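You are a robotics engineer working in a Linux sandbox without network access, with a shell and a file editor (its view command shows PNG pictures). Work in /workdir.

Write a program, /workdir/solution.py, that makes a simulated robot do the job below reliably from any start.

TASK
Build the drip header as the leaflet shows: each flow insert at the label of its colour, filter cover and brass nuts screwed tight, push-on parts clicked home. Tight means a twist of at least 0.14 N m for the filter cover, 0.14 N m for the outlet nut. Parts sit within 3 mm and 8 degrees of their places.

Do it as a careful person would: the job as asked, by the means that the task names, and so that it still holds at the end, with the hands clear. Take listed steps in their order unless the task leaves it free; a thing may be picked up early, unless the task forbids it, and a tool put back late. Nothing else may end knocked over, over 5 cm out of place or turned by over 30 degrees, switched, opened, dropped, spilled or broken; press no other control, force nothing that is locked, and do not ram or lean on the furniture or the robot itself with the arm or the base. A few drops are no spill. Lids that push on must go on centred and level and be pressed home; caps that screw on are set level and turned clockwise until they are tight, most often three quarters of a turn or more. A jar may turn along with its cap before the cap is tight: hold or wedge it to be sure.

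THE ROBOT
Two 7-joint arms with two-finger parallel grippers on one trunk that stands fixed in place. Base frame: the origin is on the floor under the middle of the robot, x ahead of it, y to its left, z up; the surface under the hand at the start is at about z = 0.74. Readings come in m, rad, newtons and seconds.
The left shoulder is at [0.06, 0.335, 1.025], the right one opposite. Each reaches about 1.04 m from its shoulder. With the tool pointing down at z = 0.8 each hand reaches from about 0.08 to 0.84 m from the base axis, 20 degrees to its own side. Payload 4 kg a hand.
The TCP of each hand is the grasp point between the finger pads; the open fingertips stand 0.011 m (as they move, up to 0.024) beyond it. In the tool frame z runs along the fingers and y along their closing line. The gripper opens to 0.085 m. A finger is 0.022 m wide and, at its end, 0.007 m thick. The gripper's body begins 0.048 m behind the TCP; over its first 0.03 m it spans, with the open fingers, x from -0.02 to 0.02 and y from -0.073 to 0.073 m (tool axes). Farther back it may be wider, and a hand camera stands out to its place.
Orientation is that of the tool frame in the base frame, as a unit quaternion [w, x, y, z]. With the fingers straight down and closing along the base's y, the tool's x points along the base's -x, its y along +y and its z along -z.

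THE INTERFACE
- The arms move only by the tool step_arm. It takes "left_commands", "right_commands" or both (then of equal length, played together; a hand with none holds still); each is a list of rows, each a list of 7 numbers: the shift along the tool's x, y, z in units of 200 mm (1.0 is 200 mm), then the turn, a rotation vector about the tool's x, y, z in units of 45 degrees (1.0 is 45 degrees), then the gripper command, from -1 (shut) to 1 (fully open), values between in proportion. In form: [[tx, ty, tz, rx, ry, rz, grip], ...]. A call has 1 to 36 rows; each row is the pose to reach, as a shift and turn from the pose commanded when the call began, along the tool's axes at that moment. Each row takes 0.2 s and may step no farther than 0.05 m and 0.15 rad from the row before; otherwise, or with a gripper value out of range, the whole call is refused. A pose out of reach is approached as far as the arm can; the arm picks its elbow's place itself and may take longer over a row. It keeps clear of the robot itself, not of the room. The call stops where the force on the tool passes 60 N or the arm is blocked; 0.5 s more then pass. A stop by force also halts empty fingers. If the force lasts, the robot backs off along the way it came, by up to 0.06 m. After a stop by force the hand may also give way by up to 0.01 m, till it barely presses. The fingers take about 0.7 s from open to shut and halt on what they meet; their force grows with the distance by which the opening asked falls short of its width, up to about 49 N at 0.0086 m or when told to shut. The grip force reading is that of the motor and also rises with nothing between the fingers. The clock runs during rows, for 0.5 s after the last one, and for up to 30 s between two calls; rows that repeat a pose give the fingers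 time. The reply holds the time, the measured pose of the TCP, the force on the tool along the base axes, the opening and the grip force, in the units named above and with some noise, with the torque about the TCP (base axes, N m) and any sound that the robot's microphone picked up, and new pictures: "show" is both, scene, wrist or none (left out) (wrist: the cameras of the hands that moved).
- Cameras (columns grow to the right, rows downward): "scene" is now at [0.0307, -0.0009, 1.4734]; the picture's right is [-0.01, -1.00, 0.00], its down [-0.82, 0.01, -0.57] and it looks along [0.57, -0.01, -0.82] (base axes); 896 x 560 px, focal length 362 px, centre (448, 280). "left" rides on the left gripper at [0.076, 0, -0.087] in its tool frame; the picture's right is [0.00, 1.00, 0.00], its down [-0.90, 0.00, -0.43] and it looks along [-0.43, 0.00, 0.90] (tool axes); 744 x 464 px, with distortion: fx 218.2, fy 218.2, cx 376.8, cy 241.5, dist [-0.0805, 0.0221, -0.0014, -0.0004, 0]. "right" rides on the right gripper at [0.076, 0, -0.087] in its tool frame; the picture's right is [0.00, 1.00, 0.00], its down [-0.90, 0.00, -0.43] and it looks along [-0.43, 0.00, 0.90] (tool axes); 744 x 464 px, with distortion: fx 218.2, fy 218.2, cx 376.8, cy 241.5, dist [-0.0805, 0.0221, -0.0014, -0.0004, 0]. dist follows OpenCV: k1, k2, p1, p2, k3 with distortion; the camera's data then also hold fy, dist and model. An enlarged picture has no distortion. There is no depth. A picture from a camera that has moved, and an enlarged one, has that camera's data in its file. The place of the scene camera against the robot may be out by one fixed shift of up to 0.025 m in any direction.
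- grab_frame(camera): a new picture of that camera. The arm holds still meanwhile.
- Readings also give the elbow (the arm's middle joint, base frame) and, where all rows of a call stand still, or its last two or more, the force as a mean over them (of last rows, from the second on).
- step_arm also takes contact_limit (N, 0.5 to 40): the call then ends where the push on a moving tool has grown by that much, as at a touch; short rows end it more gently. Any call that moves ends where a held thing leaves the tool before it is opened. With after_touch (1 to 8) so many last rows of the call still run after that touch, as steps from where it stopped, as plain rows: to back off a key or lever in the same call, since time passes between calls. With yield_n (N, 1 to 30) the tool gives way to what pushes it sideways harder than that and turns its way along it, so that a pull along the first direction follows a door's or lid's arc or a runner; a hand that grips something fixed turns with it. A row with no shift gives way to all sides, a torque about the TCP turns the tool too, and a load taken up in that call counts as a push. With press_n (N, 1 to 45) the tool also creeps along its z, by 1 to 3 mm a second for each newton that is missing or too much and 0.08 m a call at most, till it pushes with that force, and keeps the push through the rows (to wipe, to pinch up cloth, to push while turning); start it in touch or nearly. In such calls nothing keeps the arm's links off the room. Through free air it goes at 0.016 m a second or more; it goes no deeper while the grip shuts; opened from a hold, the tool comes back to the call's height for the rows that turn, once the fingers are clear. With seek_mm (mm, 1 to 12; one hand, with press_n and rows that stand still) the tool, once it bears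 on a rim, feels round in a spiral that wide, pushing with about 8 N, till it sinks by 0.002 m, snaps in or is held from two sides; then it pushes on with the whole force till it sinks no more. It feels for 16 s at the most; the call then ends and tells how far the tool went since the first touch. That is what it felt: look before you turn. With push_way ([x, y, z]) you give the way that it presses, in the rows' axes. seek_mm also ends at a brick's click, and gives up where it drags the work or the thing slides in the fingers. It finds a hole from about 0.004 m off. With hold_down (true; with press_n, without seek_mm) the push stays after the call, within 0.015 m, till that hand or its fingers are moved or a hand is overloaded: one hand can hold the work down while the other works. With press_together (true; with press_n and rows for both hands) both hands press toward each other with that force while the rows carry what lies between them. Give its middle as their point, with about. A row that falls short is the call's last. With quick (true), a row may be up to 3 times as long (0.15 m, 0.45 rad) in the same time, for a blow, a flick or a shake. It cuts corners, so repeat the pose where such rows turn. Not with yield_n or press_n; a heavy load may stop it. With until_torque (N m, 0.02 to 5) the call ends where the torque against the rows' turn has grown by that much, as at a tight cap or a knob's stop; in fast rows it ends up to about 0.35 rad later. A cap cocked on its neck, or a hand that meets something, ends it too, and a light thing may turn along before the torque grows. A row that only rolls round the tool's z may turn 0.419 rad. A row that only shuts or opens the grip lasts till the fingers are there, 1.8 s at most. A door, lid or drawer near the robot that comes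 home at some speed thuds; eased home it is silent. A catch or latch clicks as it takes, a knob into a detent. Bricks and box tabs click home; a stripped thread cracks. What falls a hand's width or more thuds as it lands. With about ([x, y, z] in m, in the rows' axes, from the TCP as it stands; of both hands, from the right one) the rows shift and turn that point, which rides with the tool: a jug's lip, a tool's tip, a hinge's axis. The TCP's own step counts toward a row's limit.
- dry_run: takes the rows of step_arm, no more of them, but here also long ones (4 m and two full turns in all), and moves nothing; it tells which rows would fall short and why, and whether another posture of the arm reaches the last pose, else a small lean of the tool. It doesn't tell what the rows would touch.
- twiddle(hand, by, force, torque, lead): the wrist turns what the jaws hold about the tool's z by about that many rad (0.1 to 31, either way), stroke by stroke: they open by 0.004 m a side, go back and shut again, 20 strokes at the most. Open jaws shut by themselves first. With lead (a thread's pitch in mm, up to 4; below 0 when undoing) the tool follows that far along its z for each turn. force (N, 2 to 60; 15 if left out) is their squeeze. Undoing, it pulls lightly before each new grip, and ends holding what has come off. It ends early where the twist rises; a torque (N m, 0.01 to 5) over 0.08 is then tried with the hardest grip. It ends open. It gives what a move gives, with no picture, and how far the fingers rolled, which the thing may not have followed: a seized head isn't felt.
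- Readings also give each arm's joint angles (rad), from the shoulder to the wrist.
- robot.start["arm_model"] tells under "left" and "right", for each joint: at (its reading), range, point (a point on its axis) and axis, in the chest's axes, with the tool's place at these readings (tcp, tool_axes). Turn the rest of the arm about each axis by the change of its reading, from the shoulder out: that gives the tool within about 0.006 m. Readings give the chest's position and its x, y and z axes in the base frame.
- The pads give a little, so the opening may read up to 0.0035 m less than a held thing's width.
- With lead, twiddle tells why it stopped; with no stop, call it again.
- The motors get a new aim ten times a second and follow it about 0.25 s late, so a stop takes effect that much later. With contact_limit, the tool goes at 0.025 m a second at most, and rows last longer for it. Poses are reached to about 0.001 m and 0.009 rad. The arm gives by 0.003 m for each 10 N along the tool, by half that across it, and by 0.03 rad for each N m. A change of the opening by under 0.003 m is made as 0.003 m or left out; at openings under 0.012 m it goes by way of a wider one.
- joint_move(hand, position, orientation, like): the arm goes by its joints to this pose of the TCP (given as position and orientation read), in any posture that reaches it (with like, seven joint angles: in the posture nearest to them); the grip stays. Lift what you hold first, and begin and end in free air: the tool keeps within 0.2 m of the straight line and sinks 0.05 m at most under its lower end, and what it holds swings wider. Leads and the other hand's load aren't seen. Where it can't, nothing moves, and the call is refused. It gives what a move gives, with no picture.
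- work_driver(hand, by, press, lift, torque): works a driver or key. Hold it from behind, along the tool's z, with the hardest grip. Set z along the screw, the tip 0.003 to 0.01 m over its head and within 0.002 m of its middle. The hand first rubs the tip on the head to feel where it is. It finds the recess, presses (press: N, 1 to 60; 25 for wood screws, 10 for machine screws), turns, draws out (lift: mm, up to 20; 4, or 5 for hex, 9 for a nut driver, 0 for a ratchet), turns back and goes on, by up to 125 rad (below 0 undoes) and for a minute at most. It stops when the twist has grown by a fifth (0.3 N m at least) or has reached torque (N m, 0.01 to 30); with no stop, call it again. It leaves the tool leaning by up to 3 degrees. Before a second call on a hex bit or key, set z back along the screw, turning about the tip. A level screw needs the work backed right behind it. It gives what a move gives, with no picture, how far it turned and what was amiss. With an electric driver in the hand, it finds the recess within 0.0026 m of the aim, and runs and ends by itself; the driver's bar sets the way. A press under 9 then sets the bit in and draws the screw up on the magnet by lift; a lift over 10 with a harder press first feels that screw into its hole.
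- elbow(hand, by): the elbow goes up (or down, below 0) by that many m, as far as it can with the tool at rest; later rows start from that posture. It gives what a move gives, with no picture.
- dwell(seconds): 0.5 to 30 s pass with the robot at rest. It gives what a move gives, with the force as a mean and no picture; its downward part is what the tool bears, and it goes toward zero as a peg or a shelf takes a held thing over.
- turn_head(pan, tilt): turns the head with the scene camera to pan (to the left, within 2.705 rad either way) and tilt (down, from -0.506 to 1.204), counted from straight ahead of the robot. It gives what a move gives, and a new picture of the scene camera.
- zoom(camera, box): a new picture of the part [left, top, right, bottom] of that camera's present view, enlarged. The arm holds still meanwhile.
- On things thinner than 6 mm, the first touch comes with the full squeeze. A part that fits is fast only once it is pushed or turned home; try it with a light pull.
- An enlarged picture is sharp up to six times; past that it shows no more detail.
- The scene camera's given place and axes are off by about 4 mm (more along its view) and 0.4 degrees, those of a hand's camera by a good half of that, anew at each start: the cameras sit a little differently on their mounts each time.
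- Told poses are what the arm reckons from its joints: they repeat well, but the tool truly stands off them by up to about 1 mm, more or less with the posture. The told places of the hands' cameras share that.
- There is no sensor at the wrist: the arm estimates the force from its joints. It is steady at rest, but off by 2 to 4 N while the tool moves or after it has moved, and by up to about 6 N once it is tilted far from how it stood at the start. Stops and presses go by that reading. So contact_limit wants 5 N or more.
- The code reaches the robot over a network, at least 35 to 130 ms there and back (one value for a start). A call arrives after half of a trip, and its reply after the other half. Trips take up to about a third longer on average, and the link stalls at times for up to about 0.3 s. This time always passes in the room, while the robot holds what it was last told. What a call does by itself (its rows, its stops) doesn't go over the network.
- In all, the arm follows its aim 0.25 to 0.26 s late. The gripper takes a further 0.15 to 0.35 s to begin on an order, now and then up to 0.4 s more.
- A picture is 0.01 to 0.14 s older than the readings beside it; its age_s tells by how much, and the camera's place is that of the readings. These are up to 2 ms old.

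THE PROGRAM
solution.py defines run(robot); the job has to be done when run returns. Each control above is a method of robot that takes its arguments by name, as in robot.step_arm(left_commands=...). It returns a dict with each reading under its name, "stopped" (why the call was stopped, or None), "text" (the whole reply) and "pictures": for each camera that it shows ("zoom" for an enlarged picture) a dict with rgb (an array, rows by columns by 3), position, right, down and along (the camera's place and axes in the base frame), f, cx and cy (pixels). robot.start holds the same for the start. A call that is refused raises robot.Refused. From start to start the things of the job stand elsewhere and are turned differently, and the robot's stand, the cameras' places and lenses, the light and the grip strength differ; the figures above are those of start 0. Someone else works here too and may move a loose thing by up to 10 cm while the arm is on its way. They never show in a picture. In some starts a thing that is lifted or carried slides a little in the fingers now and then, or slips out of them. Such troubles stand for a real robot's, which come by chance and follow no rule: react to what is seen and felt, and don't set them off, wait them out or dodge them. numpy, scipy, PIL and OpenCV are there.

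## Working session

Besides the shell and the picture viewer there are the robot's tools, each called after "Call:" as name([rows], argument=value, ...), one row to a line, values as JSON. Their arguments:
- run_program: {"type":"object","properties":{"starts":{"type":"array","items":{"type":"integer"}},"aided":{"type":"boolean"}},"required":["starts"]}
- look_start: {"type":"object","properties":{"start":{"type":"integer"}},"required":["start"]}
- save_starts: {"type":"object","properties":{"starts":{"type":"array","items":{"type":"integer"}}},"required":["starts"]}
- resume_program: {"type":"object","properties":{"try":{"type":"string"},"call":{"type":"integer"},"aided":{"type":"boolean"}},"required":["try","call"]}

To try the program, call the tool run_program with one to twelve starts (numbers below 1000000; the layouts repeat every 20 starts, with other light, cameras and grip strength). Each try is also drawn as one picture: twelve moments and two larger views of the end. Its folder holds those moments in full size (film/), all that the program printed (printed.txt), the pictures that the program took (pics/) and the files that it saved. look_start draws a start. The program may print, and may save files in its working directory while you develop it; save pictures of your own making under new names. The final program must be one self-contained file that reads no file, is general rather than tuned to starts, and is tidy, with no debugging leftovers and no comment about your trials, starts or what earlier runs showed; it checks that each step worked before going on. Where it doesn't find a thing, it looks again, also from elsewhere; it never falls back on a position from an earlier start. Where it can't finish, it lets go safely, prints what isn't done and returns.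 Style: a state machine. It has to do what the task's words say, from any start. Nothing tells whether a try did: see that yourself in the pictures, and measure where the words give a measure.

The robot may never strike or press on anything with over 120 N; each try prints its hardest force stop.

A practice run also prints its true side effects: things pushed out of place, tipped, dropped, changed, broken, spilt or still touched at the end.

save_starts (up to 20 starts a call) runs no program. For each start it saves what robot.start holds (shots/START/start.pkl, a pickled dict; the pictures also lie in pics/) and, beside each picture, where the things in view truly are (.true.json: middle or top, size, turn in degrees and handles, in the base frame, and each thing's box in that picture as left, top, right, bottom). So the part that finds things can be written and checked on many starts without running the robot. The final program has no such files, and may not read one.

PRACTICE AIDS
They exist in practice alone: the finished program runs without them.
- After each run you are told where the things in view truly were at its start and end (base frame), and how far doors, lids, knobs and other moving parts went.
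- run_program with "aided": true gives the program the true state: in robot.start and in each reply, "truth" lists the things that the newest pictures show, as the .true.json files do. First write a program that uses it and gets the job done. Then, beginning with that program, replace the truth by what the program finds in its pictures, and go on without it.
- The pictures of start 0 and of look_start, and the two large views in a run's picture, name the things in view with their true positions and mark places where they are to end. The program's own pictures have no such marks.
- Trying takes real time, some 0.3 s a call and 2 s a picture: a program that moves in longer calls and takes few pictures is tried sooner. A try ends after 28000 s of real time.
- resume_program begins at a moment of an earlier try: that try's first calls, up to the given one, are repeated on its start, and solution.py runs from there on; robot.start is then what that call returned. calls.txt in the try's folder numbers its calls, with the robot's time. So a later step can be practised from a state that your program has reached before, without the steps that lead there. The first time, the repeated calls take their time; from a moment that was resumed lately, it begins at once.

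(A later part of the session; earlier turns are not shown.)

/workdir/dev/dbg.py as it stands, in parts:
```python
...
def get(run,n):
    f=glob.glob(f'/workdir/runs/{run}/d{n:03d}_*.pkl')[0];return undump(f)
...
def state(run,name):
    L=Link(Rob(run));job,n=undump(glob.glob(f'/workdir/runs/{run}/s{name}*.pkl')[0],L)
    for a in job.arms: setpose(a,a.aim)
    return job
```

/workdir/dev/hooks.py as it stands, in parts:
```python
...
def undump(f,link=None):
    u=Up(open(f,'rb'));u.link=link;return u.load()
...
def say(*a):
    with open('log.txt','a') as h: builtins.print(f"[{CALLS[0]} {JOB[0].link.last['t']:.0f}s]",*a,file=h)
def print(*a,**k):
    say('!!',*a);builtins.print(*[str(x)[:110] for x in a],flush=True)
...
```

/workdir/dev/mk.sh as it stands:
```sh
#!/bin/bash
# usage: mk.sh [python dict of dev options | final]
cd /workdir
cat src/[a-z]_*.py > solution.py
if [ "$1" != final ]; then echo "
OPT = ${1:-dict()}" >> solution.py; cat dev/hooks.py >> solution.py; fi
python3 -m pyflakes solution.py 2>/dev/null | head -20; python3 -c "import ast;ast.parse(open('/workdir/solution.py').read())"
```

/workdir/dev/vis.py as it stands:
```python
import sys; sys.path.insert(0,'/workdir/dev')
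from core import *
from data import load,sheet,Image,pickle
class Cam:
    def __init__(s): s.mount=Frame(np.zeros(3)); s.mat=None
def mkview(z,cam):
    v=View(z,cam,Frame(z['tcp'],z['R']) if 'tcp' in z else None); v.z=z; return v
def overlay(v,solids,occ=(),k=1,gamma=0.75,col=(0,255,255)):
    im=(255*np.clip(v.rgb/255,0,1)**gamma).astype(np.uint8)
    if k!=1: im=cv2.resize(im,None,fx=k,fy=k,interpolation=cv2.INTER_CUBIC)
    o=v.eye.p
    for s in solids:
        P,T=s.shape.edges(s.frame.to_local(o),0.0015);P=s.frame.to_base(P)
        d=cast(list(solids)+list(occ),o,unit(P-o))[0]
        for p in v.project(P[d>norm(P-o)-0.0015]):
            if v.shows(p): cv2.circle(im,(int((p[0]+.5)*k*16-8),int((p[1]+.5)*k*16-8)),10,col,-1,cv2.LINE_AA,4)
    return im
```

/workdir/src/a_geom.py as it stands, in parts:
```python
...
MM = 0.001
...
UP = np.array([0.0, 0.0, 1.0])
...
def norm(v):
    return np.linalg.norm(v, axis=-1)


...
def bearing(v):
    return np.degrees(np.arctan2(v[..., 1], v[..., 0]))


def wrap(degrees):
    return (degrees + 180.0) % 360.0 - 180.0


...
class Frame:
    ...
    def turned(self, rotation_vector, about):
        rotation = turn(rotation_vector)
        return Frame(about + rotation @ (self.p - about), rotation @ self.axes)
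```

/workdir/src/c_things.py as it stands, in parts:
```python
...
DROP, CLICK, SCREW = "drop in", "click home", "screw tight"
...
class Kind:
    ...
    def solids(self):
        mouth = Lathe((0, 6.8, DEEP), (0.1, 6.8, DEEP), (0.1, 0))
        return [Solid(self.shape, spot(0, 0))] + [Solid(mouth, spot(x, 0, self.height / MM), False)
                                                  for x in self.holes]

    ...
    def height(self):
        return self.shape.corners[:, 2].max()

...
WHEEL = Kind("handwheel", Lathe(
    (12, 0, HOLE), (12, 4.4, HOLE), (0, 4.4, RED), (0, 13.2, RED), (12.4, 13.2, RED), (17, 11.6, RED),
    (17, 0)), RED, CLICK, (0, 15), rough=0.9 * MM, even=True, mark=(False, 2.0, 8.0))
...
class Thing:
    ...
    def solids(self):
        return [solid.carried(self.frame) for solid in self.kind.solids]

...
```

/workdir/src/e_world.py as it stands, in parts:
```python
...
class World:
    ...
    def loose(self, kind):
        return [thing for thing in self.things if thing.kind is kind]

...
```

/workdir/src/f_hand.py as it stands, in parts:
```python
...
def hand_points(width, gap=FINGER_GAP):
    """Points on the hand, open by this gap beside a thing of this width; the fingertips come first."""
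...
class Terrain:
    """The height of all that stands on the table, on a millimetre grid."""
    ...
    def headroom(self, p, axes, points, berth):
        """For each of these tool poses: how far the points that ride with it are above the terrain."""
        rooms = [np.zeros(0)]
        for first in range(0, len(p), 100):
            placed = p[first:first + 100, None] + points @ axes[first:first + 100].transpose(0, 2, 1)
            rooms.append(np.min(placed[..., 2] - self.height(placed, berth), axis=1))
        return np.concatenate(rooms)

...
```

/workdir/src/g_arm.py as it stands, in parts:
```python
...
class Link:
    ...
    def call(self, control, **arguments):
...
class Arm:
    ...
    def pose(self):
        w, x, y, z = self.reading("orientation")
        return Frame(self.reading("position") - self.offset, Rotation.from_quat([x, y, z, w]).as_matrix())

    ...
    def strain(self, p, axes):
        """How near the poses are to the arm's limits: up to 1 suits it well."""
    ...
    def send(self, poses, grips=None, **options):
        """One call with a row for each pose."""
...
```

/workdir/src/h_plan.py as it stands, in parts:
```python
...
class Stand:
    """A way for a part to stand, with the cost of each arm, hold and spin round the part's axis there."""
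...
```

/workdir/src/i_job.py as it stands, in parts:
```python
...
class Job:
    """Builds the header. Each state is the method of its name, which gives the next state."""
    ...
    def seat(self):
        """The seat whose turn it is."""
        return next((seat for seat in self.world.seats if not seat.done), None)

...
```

```bash
cd /workdir/dev && export OMP_NUM_THREADS=1 OPENBLAS_NUM_THREADS=1; python3 - <<'E'
from dbg import *
job=state('015_start5','0474_plan');W=job.world
t=W.loose(WHEEL)[0]
print([(x.kind.name,(x.middle*1000).round(),round(x.lean)) for x in W.things if norm(x.middle-t.middle)<.12],t.frame.p)
T=Terrain(W.solids(without=t));print(T.height(t.middle,15))
S=Stand(WHEEL,t.frame,T,job.arms);print(np.isfinite(S.cost).sum())
print(job.arms[1].strain(S.p,S.axes).min(), job.arms[1].strain(S.p+.04*UP,S.axes).min())
H=S.holds;sl=np.degrees(np.arctan2(H.axes[:,0,2],-H.axes[:,2,2])).round()
for s in (180,145,-145,130,-130):
  for k in np.flatnonzero(sl==s)[:8]:
    st=np.maximum(job.arms[1].strain(S.p[k],S.axes[k]),job.arms[1].strain(S.p[k]+.04*UP,S.axes[k]))
    r=T.headroom(S.p[k],S.axes[k],hand_points(WHEEL.width),1)
    print(s,H.p[k]*1000,'%.1f'%H.cost[k],'room %.1f'%(r.max()*1000),'strain %.2f'%st.min())
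E
```

```text
[('handwheel', array([ 423., -225.,  748.]), 180)] [ 0.42 -0.23  0.76]
0.74
0
0.4171448469898287 0.446471125130383
180 [ -0.    -0.   -22.04] 6.9 room -29.3 strain 1.14
180 [ -0.    -0.   -19.04] 4.2 room -26.3 strain 1.14
180 [ -0.    -0.   -16.04] 2.0 room -23.3 strain 1.13
180 [ -0.    -0.   -13.04] 0.3 room -20.3 strain 1.12
180 [ -0.    -0.   -10.04] 0.4 room -17.3 strain 1.11
180 [-0.   -0.   -4.04] 0.6 room -11.3 strain 1.10
180 [0.   0.   7.96] 1.0 room 0.7 strain 1.06
145 [-15.45  -0.     4.78] 7.5 room -14.1 strain 0.46
145 [-13.73  -0.     7.24] 4.9 room -11.1 strain 0.46
145 [-12.01   0.     9.7 ] 2.8 room -8.1 strain 0.46
145 [-10.29   0.    12.15] 2.3 room -5.1 strain 0.46
145 [-8.57  0.   14.61] 3.6 room -2.1 strain 0.46
145 [-14.3   -0.     0.32] 5.6 room -17.1 strain 0.46
145 [-12.58  -0.     2.77] 3.0 room -14.1 strain 0.46
145 [-10.86  -0.     5.23] 0.6 room -11.1 strain 0.46
-145 [15.45  0.    4.78] 7.5 room -14.1 strain 1.12
-145 [13.73  0.    7.24] 4.9 room -11.1 strain 1.12
-145 [12.01  0.    9.7 ] 2.8 room -8.1 strain 1.12
-145 [10.29  0.   12.15] 2.3 room -5.1 strain 1.11
-145 [ 8.57  0.   14.61] 3.6 room -2.1 strain 1.11
-145 [14.3   0.    0.32] 5.6 room -17.1 strain 1.12
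-145 [12.58  0.    2.77] 3.0 room -14.1 strain 1.12
-145 [10.86  0.    5.23] 0.6 room -11.1 strain 1.12
130 [-17.56  -0.     8.92] 7.4 room -22.1 strain 0.57
130 [-15.26  -0.    10.85] 5.1 room -19.1 strain 0.57
130 [-12.96  -0.    12.77] 3.2 room -16.1 strain 0.57
130 [-10.66   0.    14.7 ] 2.6 room -13.1 strain 0.57
130 [-8.37  0.   16.63] 3.9 room -10.1 strain 0.57
130 [-17.61  -0.     4.31] 7.4 room -25.1 strain 0.57
130 [-15.31  -0.     6.24] 4.7 room -22.1 strain 0.57
130 [-13.01  -0.     8.16] 2.3 room -19.1 strain 0.57
-130 [17.56  0.    8.92] 7.4 room -14.7 strain 1.16
-130 [15.26  0.   10.85] 5.1 room -11.7 strain 1.16
-130 [12.96  0.   12.77] 3.2 room -8.7 strain 1.16
-130 [10.66  0.   14.7 ] 2.6 room -5.7 strain 1.16
-130 [ 8.37  0.   16.63] 3.9 room -2.7 strain 1.16
-130 [17.61  0.    4.31] 7.4 room -17.7 strain 1.17
-130 [15.31  0.    6.24] 4.7 room -14.7 strain 1.16
-130 [13.01  0.    8.16] 2.3 room -11.7 strain 1.16
```

```bash
cd /workdir && grep -h "stroke" runs/015_start1/log.txt | cut -c1-220 | sed -n '1,9p;10,19p' | sed 's/; the commanded pose is now the measured one//' ; grep -h "stroke" runs/015_start[23]/log.txt | grep -v None | sed 's/; the commanded pose is now the measured one//; s/stopped in row//' | cut -c1-200
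```

```text
[229 416s]   stroke 0.0 149.7 None [0.12, -0.03, 0.16] [0.0, -3.0, 3.3] 7.81 snap
[234 432s]   stroke 149.7 150.36 None [0.18, -0.02, 0.02] [-1.9, -3.7, 3.9] 7.21 snap
[238 445s]   stroke 300.06 150.39 None [0.45, -0.01, 0.13] [-2.3, -4.5, 2.2] 6.31 snap
[242 458s]   stroke 450.45 150.36 None [-0.07, -0.01, -0.03] [-3.8, -1.2, 3.4] 5.71 snap
[246 472s]   stroke 600.81 150.55 None [0.15, 0.06, 0.11] [-1.8, -4.0, 2.6] 4.41 snap
[250 485s]   stroke 751.36 150.44 None [0.27, -0.05, 0.14] [-3.0, -4.4, 2.4] 3.61 snap
[254 499s]   stroke 901.8 150.52 None [-0.17, 0.19, -0.11] [-1.6, -1.2, 3.6] 3.21 snap
[258 510s]   stroke 1052.33 26.87 stopped in row 5 (left hand): the torque grew by the amount asked [-0.16, 0.15, -0.01] [2.5, 0.6, 1.7] 2.81 snap
[262 516s]   stroke 1079.2 1.1 stopped in row 2 (left hand): the torque grew by the amount asked [0.05, -0.02, 0.0] [2.4, 1.4, -0.5] 2.11 snap
[622 1117s]   stroke 0.0 149.91 None [0.35, 0.3, 0.04] [0.5, 1.1, 4.1] 3.26 snap
[623 1120s]   stroke 0.0 224.88 None [0.16, 0.27, 0.01] [3.4, 3.4, 3.2] 3.06 snap
[628 1136s]   stroke 224.88 149.75 None [0.49, 0.22, -0.01] [0.3, 0.8, 3.5] 1.96 snap
[629 1138s]   stroke 224.88 224.73 None [0.31, 0.23, -0.03] [2.7, 2.9, 4.0] 1.56 snap
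[634 1154s]   stroke 449.61 150.06 None [0.11, 0.18, -0.14] [1.1, 3.6, 3.2] 0.86 snap
[635 1158s]   stroke 449.61 224.88 None [0.12, 0.3, 0.12] [4.2, 2.9, 2.1] 0.66 snap
[640 1173s]   stroke 674.49 149.75 None [0.09, 0.2, 0.05] [0.0, 2.2, 3.6] -0.34 snap
[641 1176s]   stroke 674.49 224.73 None [0.12, 0.14, 0.13] [3.0, 3.1, 2.1] -0.74 snap
[647 1193s]   stroke 899.22 149.75 None [0.17, 0.0, 0.08] [-4.3, 4.3, 2.7] -1.34 snap
[648 1195s]   stroke 899.22 185.75 stopped in row 7 (left hand): the torque grew by the amount asked [-0.02, 0.47, -0.13] [3.0, -0.5, 0.0] -1.64 snap
[241 466s]   stroke 1051.98 30.37  5 (left hand): the torque grew by the amount asked [0.08, -0.01, -0.05] [1.1, -0.1, 3.5] 1.82 snap
[245 472s]   stroke 1082.35 1.17  2 (left hand): the torque grew by the amount asked [-0.08, -0.02, -0.18] [0.6, 0.8, 1.8] 2.42 snap
[641 1134s]   stroke 449.9 195.37  8 (left hand): the torque grew by the amount asked [0.01, 0.22, 0.03] [2.4, 2.1, 2.0] 0.11 snap
[658 1183s]   stroke 1094.55 9.09  3 (left hand): the torque grew by the amount asked [0.18, 0.03, -0.11] [0.0, 0.4, 2.1] 0.31 snap
[662 1188s]   stroke 1103.64 8.76  3 (left hand): the torque grew by the amount asked [0.16, 0.19, -0.19] [1.3, 0.2, 2.1] -0.09 snap
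[745 1357s]   stroke 900.53 191.31  6 (right hand): the torque grew by the amount asked [0.22, -0.11, 0.15] [-0.9, -1.3, -0.8] -1.62 snap
[750 1367s]   stroke 1091.84 11.67  4 (right hand): the torque grew by the amount asked [0.08, -0.43, 0.16] [-3.4, -1.0, 0.3] -0.42 snap
[815 1494s]   stroke 449.86 203.07  9 (right hand): the torque grew by the amount asked [0.18, -0.36, 0.33] [-2.0, -0.5, 0.0] 0.61 snap
[827 1530s]   stroke 877.86 218.04  11 (right hand): the torque grew by the amount asked [0.27, -0.08, 0.24] [-1.5, -2.4, 1.7] -0.79 snap
[832 1540s]   stroke 1095.9 1.6  2 (right hand): the torque grew by the amount asked [0.18, -0.38, 0.13] [-3.1, -1.7, -0.2] -0.29 snap
[971 1796s]   stroke 898.93 180.51  6 (right hand): the torque grew by the amount asked [0.31, -0.18, 0.15] [-0.6, -2.4, -0.7] -1.07 snap
[977 1806s]   stroke 1079.44 4.16  2 (right hand): the torque grew by the amount asked [0.13, -0.35, -0.01] [-1.5, -0.5, 0.7] 0.23 snap
[251 448s]   stroke 0.0 74.15  12 (left hand): the torque grew by the amount asked [-0.18, 0.11, 0.13] [1.4, 0.9, 0.0] 8.01 snap
[259 474s]   stroke 224.21 120.64  19 (left hand): the torque grew by the amount asked [-0.23, -0.01, -0.01] [0.4, 0.2, -0.5] 6.61 snap
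[267 499s]   stroke 494.91 39.99  7 (left hand): the torque grew by the amount asked [-0.06, -0.1, 0.23] [0.3, 0.1, -0.4] 5.01 snap
[283 550s]   stroke 984.95 78.24  12 (left hand): the torque grew by the amount asked [-0.13, -0.14, -0.03] [0.9, 0.3, -0.4] 3.11 snap
[287 557s]   stroke 1063.19 15.62  3 (left hand): the torque grew by the amount asked [-0.01, 0.08, 0.0] [0.8, -0.4, 0.2] 2.51 snap
[631 1150s]   stroke 900.01 169.45  4 (left hand): the torque grew by the amount asked [0.03, 0.15, -0.22] [0.5, 1.1, -0.1] -0.88 snap
[637 1161s]   stroke 1069.46 13.32  3 (left hand): the torque grew by the amount asked [-0.29, 0.01, -0.15] [-0.6, 2.2, -1.2] -0.08 snap
[713 1327s]   stroke 900.17 181.53  6 (right hand): the torque grew by the amount asked [0.28, -0.2, -0.12] [-1.5, 0.1, 0.5] -1.34 snap
[718 1337s]   stroke 1081.7 2.98  2 (right hand): the torque grew by the amount asked [0.12, -0.23, -0.03] [0.0, -0.2, -0.5] -0.14 snap
[797 1504s]   stroke 900.43 172.89  4 (right hand): the torque grew by the amount asked [-0.04, -0.19, -0.25] [-1.3, 0.5, 0.2] -1.54 snap
[803 1515s]   stroke 1073.31 8.46  3 (right hand): the torque grew by the amount asked [0.25, -0.41, -0.23] [-1.6, 0.0, -1.3] -0.24 snap
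[879 1674s]   stroke 900.74 180.36  5 (right hand): the torque grew by the amount asked [0.18, -0.27, -0.28] [-1.1, 1.0, -0.4] -0.51 snap
[884 1683s]   stroke 1081.1 0.36  2 (right hand): the torque grew by the amount asked [0.15, -0.18, -0.03] [-0.6, 0.1, -0.4] 0.79 snap
```

```bash
cd /workdir/dev && export OMP_NUM_THREADS=1 OPENBLAS_NUM_THREADS=1; ls exp*.py; cat > exp5.py <<'E'
_ls=leaflet_steps
def leaflet_steps(labels):
    s=_ls(labels);return [s[15],s[3]]+[x for k,x in enumerate(s) if k not in(15,3)]
_rel=Job.release
def release(self):
    carry,arm=self.carry,self.carry.arm
    if self.seat.kind.joint==SCREW:
        def rd(tag):
            r=arm.send([arm.aim]*4);say('   T',tag,'turned %.1f'%wrap(b0-bearing(arm.pose.axes[:,1])),'cmd %.1f'%wrap(b0-bearing(arm.aim.axes[:,1])),r[arm.name+'_torque'],r[arm.name+'_force'],'w %.1f'%(arm.width/MM),r.get('heard'),[(x['yaw'],x['centre'][2]) for x in (self.link.call('grab_frame',camera=arm.name).get('truth') or []) if norm(np.array(x['centre'])[:2]-c[:2])<.005])
        c=(arm.pose@carry.held).p;b0=bearing(arm.pose.axes[:,1]);st=arm.pose
        rd('start')
        for a in (2,4,6,9,12,16,20,30,45):
            arm.send([st.turned(-math.radians(x)*UP,c) for x in np.linspace(wrap(b0-bearing(arm.aim.axes[:,1])),a,4)[1:]]);rd(a)
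    return _rel(self)
Job.release=release
E
./mk.sh "dict(until=2,exp='/workdir/dev/exp5.py')"
```

```text
exp1.py
```

Call:
run_program(starts=[1,3], aided=true)

```text
start 1: the program ran to its end; ended at 567 s after 289 calls; force stops 0; side effects: none; picture: runs/016_start1/film.png
truly, at the start (base frame, m): filter screen middle [0.413, -0.043, 0.773], turned 92.0 degrees; pressure cartridge middle [0.39, 0.034, 0.758], turned 32.0 degrees; blue flow insert middle [0.462, 0.028, 0.756], turned -163.0 degrees; yellow flow insert middle [0.584, 0.252, 0.756], turned -70.0 degrees; green flow insert middle [0.488, -0.023, 0.756], turned 117.0 degrees; orange flow insert middle [0.538, 0.191, 0.762], turned -87.0 degrees; filter cover middle [0.403, 0.145, 0.763], turned -147.0 degrees; cartridge cap middle [0.461, 0.293, 0.757], turned -131.0 degrees; pressure gauge middle [0.588, 0.437, 0.76], turned -171.0 degrees; air vent middle [0.371, 0.264, 0.751], turned 148.0 degrees; valve handwheel middle [0.35, -0.093, 0.748], turned -37.0 degrees; valve handwheel middle [0.557, 0.003, 0.748], turned -34.0 degrees; valve handwheel middle [0.67, -0.323, 0.748], turned -170.0 degrees; valve handwheel middle [0.499, -0.137, 0.748], turned -102.0 degrees; outlet nut middle [0.562, -0.114, 0.754], turned 31.0 degrees; outlet nut middle [0.505, -0.216, 0.754], turned 56.0 degrees
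truly, at the end (base frame, m): filter screen middle [0.413, -0.043, 0.773], turned 92.0 degrees; pressure cartridge middle [0.39, 0.034, 0.758], turned 32.0 degrees; blue flow insert middle [0.462, 0.028, 0.756], turned -163.0 degrees; yellow flow insert middle [0.584, 0.252, 0.756], turned -70.0 degrees; green flow insert middle [0.488, -0.023, 0.756], turned 117.0 degrees; orange flow insert middle [0.538, 0.191, 0.762], turned -87.0 degrees; filter cover middle [0.722, 0.17, 0.828], turned 45.0 degrees; cartridge cap middle [0.461, 0.293, 0.757], turned -131.0 degrees; pressure gauge middle [0.588, 0.437, 0.76], turned -171.0 degrees; air vent middle [0.371, 0.264, 0.751], turned 148.0 degrees; valve handwheel middle [0.35, -0.093, 0.748], turned -37.0 degrees; valve handwheel middle [0.557, 0.003, 0.748], turned -34.0 degrees; valve handwheel middle [0.67, -0.323, 0.748], turned -170.0 degrees; valve handwheel middle [0.499, -0.137, 0.748], turned -102.0 degrees; outlet nut middle [0.562, -0.114, 0.754], turned 31.0 degrees; outlet nut middle [0.624, 0.015, 0.812], turned -166.0 degrees
Not done: filter screen (drop in), pressure cartridge (drop in), cartridge cap (click home), air vent (click h
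END real 448 cpu 33 troubles 0

start 3: the program ran to its end; ended at 483 s after 238 calls; force stops 0; side effects: none; picture: runs/016_start3/film.png
truly, at the start (base frame, m): filter screen middle [0.393, 0.222, 0.773], turned -132.0 degrees; pressure cartridge middle [0.417, -0.014, 0.758], turned -87.0 degrees; blue flow insert middle [0.456, 0.092, 0.756], turned -40.0 degrees; yellow flow insert middle [0.485, 0.295, 0.756], turned -84.0 degrees; green flow insert middle [0.376, 0.05, 0.756], turned -170.0 degrees; orange flow insert middle [0.462, 0.215, 0.756], turned -108.0 degrees; filter cover middle [0.313, 0.221, 0.763], turned 76.0 degrees; cartridge cap middle [0.661, 0.254, 0.757], turned -158.0 degrees; pressure gauge middle [0.693, 0.329, 0.76], turned -20.0 degrees; air vent middle [0.406, 0.355, 0.751], turned 162.0 degrees; valve handwheel middle [0.471, -0.138, 0.748], turned -74.0 degrees; valve handwheel middle [0.548, -0.081, 0.748], turned -63.0 degrees; valve handwheel middle [0.675, -0.198, 0.748], turned 68.0 degrees; valve handwheel middle [0.349, -0.087, 0.748], turned 84.0 degrees; outlet nut middle [0.494, -0.015, 0.754], turned 48.0 degrees; outlet nut middle [0.532, -0.146, 0.768], turned -104.0 degrees
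truly, at the end (base frame, m): filter screen middle [0.393, 0.222, 0.773], turned -132.0 degrees; pressure cartridge middle [0.417, -0.014, 0.758], turned -87.0 degrees; blue flow insert middle [0.456, 0.092, 0.756], turned -40.0 degrees; yellow flow insert middle [0.485, 0.295, 0.756], turned -84.0 degrees; green flow insert middle [0.376, 0.05, 0.756], turned -170.0 degrees; orange flow insert middle [0.462, 0.215, 0.756], turned -108.0 degrees; filter cover middle [0.722, 0.17, 0.828], turned 31.0 degrees; cartridge cap middle [0.661, 0.254, 0.757], turned -158.0 degrees; pressure gauge middle [0.693, 0.329, 0.76], turned -20.0 degrees; air vent middle [0.406, 0.355, 0.751], turned 162.0 degrees; valve handwheel middle [0.471, -0.138, 0.748], turned -74.0 degrees; valve handwheel middle [0.548, -0.081, 0.748], turned -63.0 degrees; valve handwheel middle [0.675, -0.198, 0.748], turned 68.0 degrees; valve handwheel middle [0.349, -0.087, 0.748], turned 84.0 degrees; outlet nut middle [0.494, -0.015, 0.754], turned 48.0 degrees; outlet nut middle [0.624, 0.015, 0.812], turned -30.0 degrees
Not done: filter screen (drop in), pressure cartridge (drop in), cartridge cap (click home), air vent (click h
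END real 411 cpu 24 troubles 0
```

```bash
cd /workdir && for s in 1 3; do grep -h "   T \|stroke.*stopped\|inspect\|heard" runs/016_start$s/log.txt | sed 's/; the commanded pose is now the measured one//; s/stopped in row.*asked/STOP/' | cut -c1-170; done
```

```text
[115 258s]   stroke 901.07 181.67 STOP [0.05, -0.14, -0.17] [1.5, 0.3, -0.2] 0.55 
[120 268s]   stroke 1082.74 7.19 STOP [0.08, -0.01, -0.26] [0.3, -0.3, -0.1] -0.05 
[122 270s]    T start turned 0.0 cmd 0.0 [0.08, 0.01, -0.27] [0.4, -0.1, -0.2] w 28.9 None [(-161.0, 0.812)]
[125 273s]    T 2 turned 1.1 cmd 2.0 [0.03, -0.06, 0.21] [0.6, -0.1, -0.3] w 28.9 None [(-162.0, 0.812)]
[128 276s]    T 4 turned 2.8 cmd 4.0 [0.01, 0.0, 0.22] [1.1, 0.2, -0.3] w 28.9 None [(-164.0, 0.812)]
[131 278s]    T 6 turned 4.9 cmd 6.0 [0.0, -0.05, 0.22] [0.8, 0.0, 0.0] w 28.9 None [(-166.0, 0.812)]
[134 281s]    T 9 turned 7.7 cmd 9.0 [-0.02, -0.05, 0.32] [0.7, 0.4, 0.1] w 28.9 None [(-166.0, 0.812)]
[137 284s]    T 12 turned 10.8 cmd 12.0 [-0.04, 0.07, 0.22] [2.2, 2.4, -0.5] w 28.9 None [(-166.0, 0.812)]
[140 287s]    T 16 turned 15.2 cmd 16.0 [-0.01, 0.07, 0.13] [0.3, 0.0, 0.5] w 28.5 None [(-166.0, 0.812)]
[143 290s]    T 20 turned 18.8 cmd 20.0 [-0.06, -0.03, 0.26] [2.0, 1.0, -0.8] w 28.1 None [(-166.0, 0.812)]
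[146 293s]    T 30 turned 28.1 cmd 30.0 [-0.03, 0.16, 0.73] [1.8, 2.0, -0.7] w 28.5 None [(-166.0, 0.812)]
[149 296s]    T 45 turned 43.8 cmd 45.0 [0.16, 0.04, 0.33] [2.4, 1.7, -0.7] w 28.9 None [(-166.0, 0.812)]
[153 301s]   inspect #6 dz -0.0 f0.84
[251 518s]   stroke 960.85 119.77 STOP [0.02, 0.24, -0.19] [2.7, 1.0, 1.2] -0.24 
[255 526s]   stroke 1080.62 2.45 STOP [0.16, 0.31, -0.14] [3.0, 0.9, -0.3] 0.26 
[257 528s]    T start turned -0.1 cmd 0.0 [0.18, 0.32, -0.18] [3.0, 1.0, -0.1] w 48.8 None [(50.0, 0.829)]
[260 531s]    T 2 turned 1.1 cmd 2.0 [-0.02, 0.37, 0.25] [3.0, 2.9, 0.7] w 48.8 None [(49.0, 0.829)]
[263 534s]    T 4 turned 3.0 cmd 4.0 [0.08, 0.05, 0.25] [1.5, 2.5, 0.8] w 48.8 None [(47.0, 0.829)]
[266 536s]    T 6 turned 5.2 cmd 6.0 [-0.03, 0.15, 0.18] [1.5, 0.9, 0.2] w 48.8 None [(45.0, 0.828)]
[269 539s]    T 9 turned 6.8 cmd 9.0 [-0.04, 0.23, 0.82] [2.0, -0.1, 0.2] w 48.8 None [(45.0, 0.828)]
[272 542s]    T 12 turned 10.2 cmd 12.0 [0.14, 0.26, 0.69] [2.5, -0.1, 0.5] w 48.5 None [(45.0, 0.828)]
[275 545s]    T 16 turned 14.4 cmd 16.0 [0.08, 0.09, 0.64] [1.0, 2.4, -0.2] w 48.1 None [(45.0, 0.828)]
[278 548s]    T 20 turned 19.1 cmd 20.0 [0.36, 0.32, 0.33] [-0.1, -1.9, 1.4] w 47.4 None [(45.0, 0.828)]
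[281 551s]    T 30 turned 26.9 cmd 30.0 [0.18, 0.04, 1.39] [-1.7, -1.7, 0.3] w 47.7 None [(45.0, 0.828)]
[284 554s]    T 45 turned 43.2 cmd 45.0 [-0.01, -0.08, 0.95] [-3.8, 0.5, 0.5] w 48.8 None [(45.0, 0.828)]
[288 560s]   inspect #13 dz 0.1 f0.45
[91 214s]   stroke 900.57 181.06 STOP [-0.01, 0.01, -0.22] [-0.1, -0.2, -0.1] 0.56 
[96 224s]   stroke 1081.63 0.58 STOP [-0.14, -0.19, -0.02] [-0.4, 0.9, -0.8] -0.24 
[98 225s]    T start turned -0.1 cmd 0.0 [-0.15, -0.18, 0.0] [-0.5, 0.9, -0.8] w 27.6 None [(-30.0, 0.812)]
[101 228s]    T 2 turned 0.8 cmd 2.0 [-0.18, -0.13, 0.64] [-0.1, 0.7, -0.4] w 27.6 None [(-30.0, 0.812)]
[104 230s]    T 4 turned 2.4 cmd 4.0 [-0.05, -0.24, 0.83] [-1.1, 0.4, -0.6] w 28.0 None [(-30.0, 0.812)]
[107 233s]    T 6 turned 4.7 cmd 6.0 [0.05, -0.2, 0.69] [-0.6, -0.8, -0.3] w 28.3 None [(-30.0, 0.812)]
[110 236s]    T 9 turned 7.6 cmd 9.0 [-0.05, -0.19, 0.56] [-2.3, 1.8, -1.5] w 28.3 None [(-30.0, 0.812)]
[113 239s]    T 12 turned 10.9 cmd 12.0 [-0.21, -0.28, 0.53] [0.0, 0.2, -1.1] w 28.7 None [(-30.0, 0.812)]
[116 241s]    T 16 turned 15.6 cmd 16.0 [0.12, -0.32, 0.31] [-0.1, 1.7, -0.1] w 28.7 None [(-30.0, 0.812)]
[119 244s]    T 20 turned 19.6 cmd 20.0 [0.02, -0.03, 0.29] [1.1, -0.8, -0.3] w 28.7 None [(-30.0, 0.812)]
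[122 247s]    T 30 turned 30.0 cmd 30.0 [-0.09, -0.3, -0.01] [0.9, 2.1, -1.2] w 28.0 None [(-30.0, 0.812)]
[125 250s]    T 45 turned 43.8 cmd 45.0 [0.03, -0.34, 0.65] [1.3, 0.3, -1.1] w 28.3 None [(-30.0, 0.812)]
[129 255s]   inspect #4 dz -0.3 f0.87
[200 432s]   stroke 959.7 116.09 STOP [-0.06, 0.27, -0.13] [2.1, 0.4, 1.2] -0.45 
[204 440s]   stroke 1075.79 3.92 STOP [0.11, -0.04, -0.03] [-0.9, 0.8, 0.1] 0.15 
[206 442s]    T start turned 0.0 cmd 0.0 [0.14, -0.03, -0.08] [-1.0, 1.4, -0.2] w 47.6 None [(33.0, 0.829)]
[209 445s]    T 2 turned 1.4 cmd 2.0 [0.15, -0.08, 0.25] [-0.7, -0.2, -0.1] w 47.6 None [(32.0, 0.829)]
[212 447s]    T 4 turned 2.5 cmd 4.0 [0.16, -0.01, 0.57] [-0.6, -0.6, -0.1] w 47.6 None [(31.0, 0.828)]
[215 450s]    T 6 turned 2.8 cmd 6.0 [0.12, 0.0, 1.7] [-0.4, -1.3, 0.0] w 47.6 None [(30.0, 0.828)]
[218 454s]    T 9 turned 6.4 cmd 9.0 [0.14, 0.05, 1.43] [0.3, 2.7, 0.2] w 47.9 None [(31.0, 0.828)]
[221 457s]    T 12 turned 9.6 cmd 12.0 [-0.07, 0.13, 1.25] [1.5, -1.3, 0.6] w 48.3 None [(31.0, 0.828)]
[224 460s]    T 16 turned 14.0 cmd 16.0 [-0.06, 0.14, 1.1] [-0.1, 3.6, 1.2] w 48.6 None [(31.0, 0.828)]
[227 464s]    T 20 turned 18.3 cmd 20.0 [-0.11, 0.37, 0.91] [1.8, -1.0, -0.2] w 48.6 None [(31.0, 0.828)]
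[230 467s]    T 30 turned 29.3 cmd 30.0 [-0.02, 0.07, 0.28] [-1.4, 0.2, -0.4] w 47.6 None [(31.0, 0.828)]
[233 470s]    T 45 turned 42.5 cmd 45.0 [0.11, 0.2, 1.35] [2.4, 0.2, -0.7] w 47.9 None [(31.0, 0.828)]
[237 476s]   inspect #9 dz -0.1 f0.41
```

```bash
cd /workdir/dev && export OMP_NUM_THREADS=1 OPENBLAS_NUM_THREADS=1; cat > moved.py <<'E'
from dbg import *
def truths(run):
    for f in sorted(glob.glob(f'/workdir/runs/{run}/d*.pkl')):
        d=undump(f);yield int(f.split('/')[-1][1:4]),f[:-4].split('_')[-1],d
for run in sys.argv[1:]:
  for run in sorted(x.split('/')[-1] for x in glob.glob('/workdir/runs/'+run)):
    known=[];lastheld=None
    for n,tag,d in truths(run):
        if tag=='held': lastheld=d[3]
        for x in d[1] or []:
            c=np.array(x.get('centre',[0,0,0]))
            if any(k[0]==x['name'] and norm(k[1]-c)<.004 for k in known): continue
            mine=lastheld is not None and norm((lastheld.middle-c)[:2])<.012
            if n>1 and not mine and c[2]<.79: print(run,n,tag,x['name'],c*1000,'tilt',x.get('tilt'),'nearest old %.0f'%min([norm(k[1]-c)*1000 for k in known if k[0]==x['name']],default=-1))
            known.append((x['name'],c))
E
python3 moved.py '015_start*'; python3 dbg.py 015_start4 21
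```

```text
015_start0 31 upd valve handwheel [489.  18. 748.] tilt 180 nearest old 86
015_start1 75 upd outlet nut [510. -32. 754.] tilt 90 nearest old 97
015_start5 42 upd valve handwheel [ 424. -226.  748.] tilt 180 nearest old 38
```

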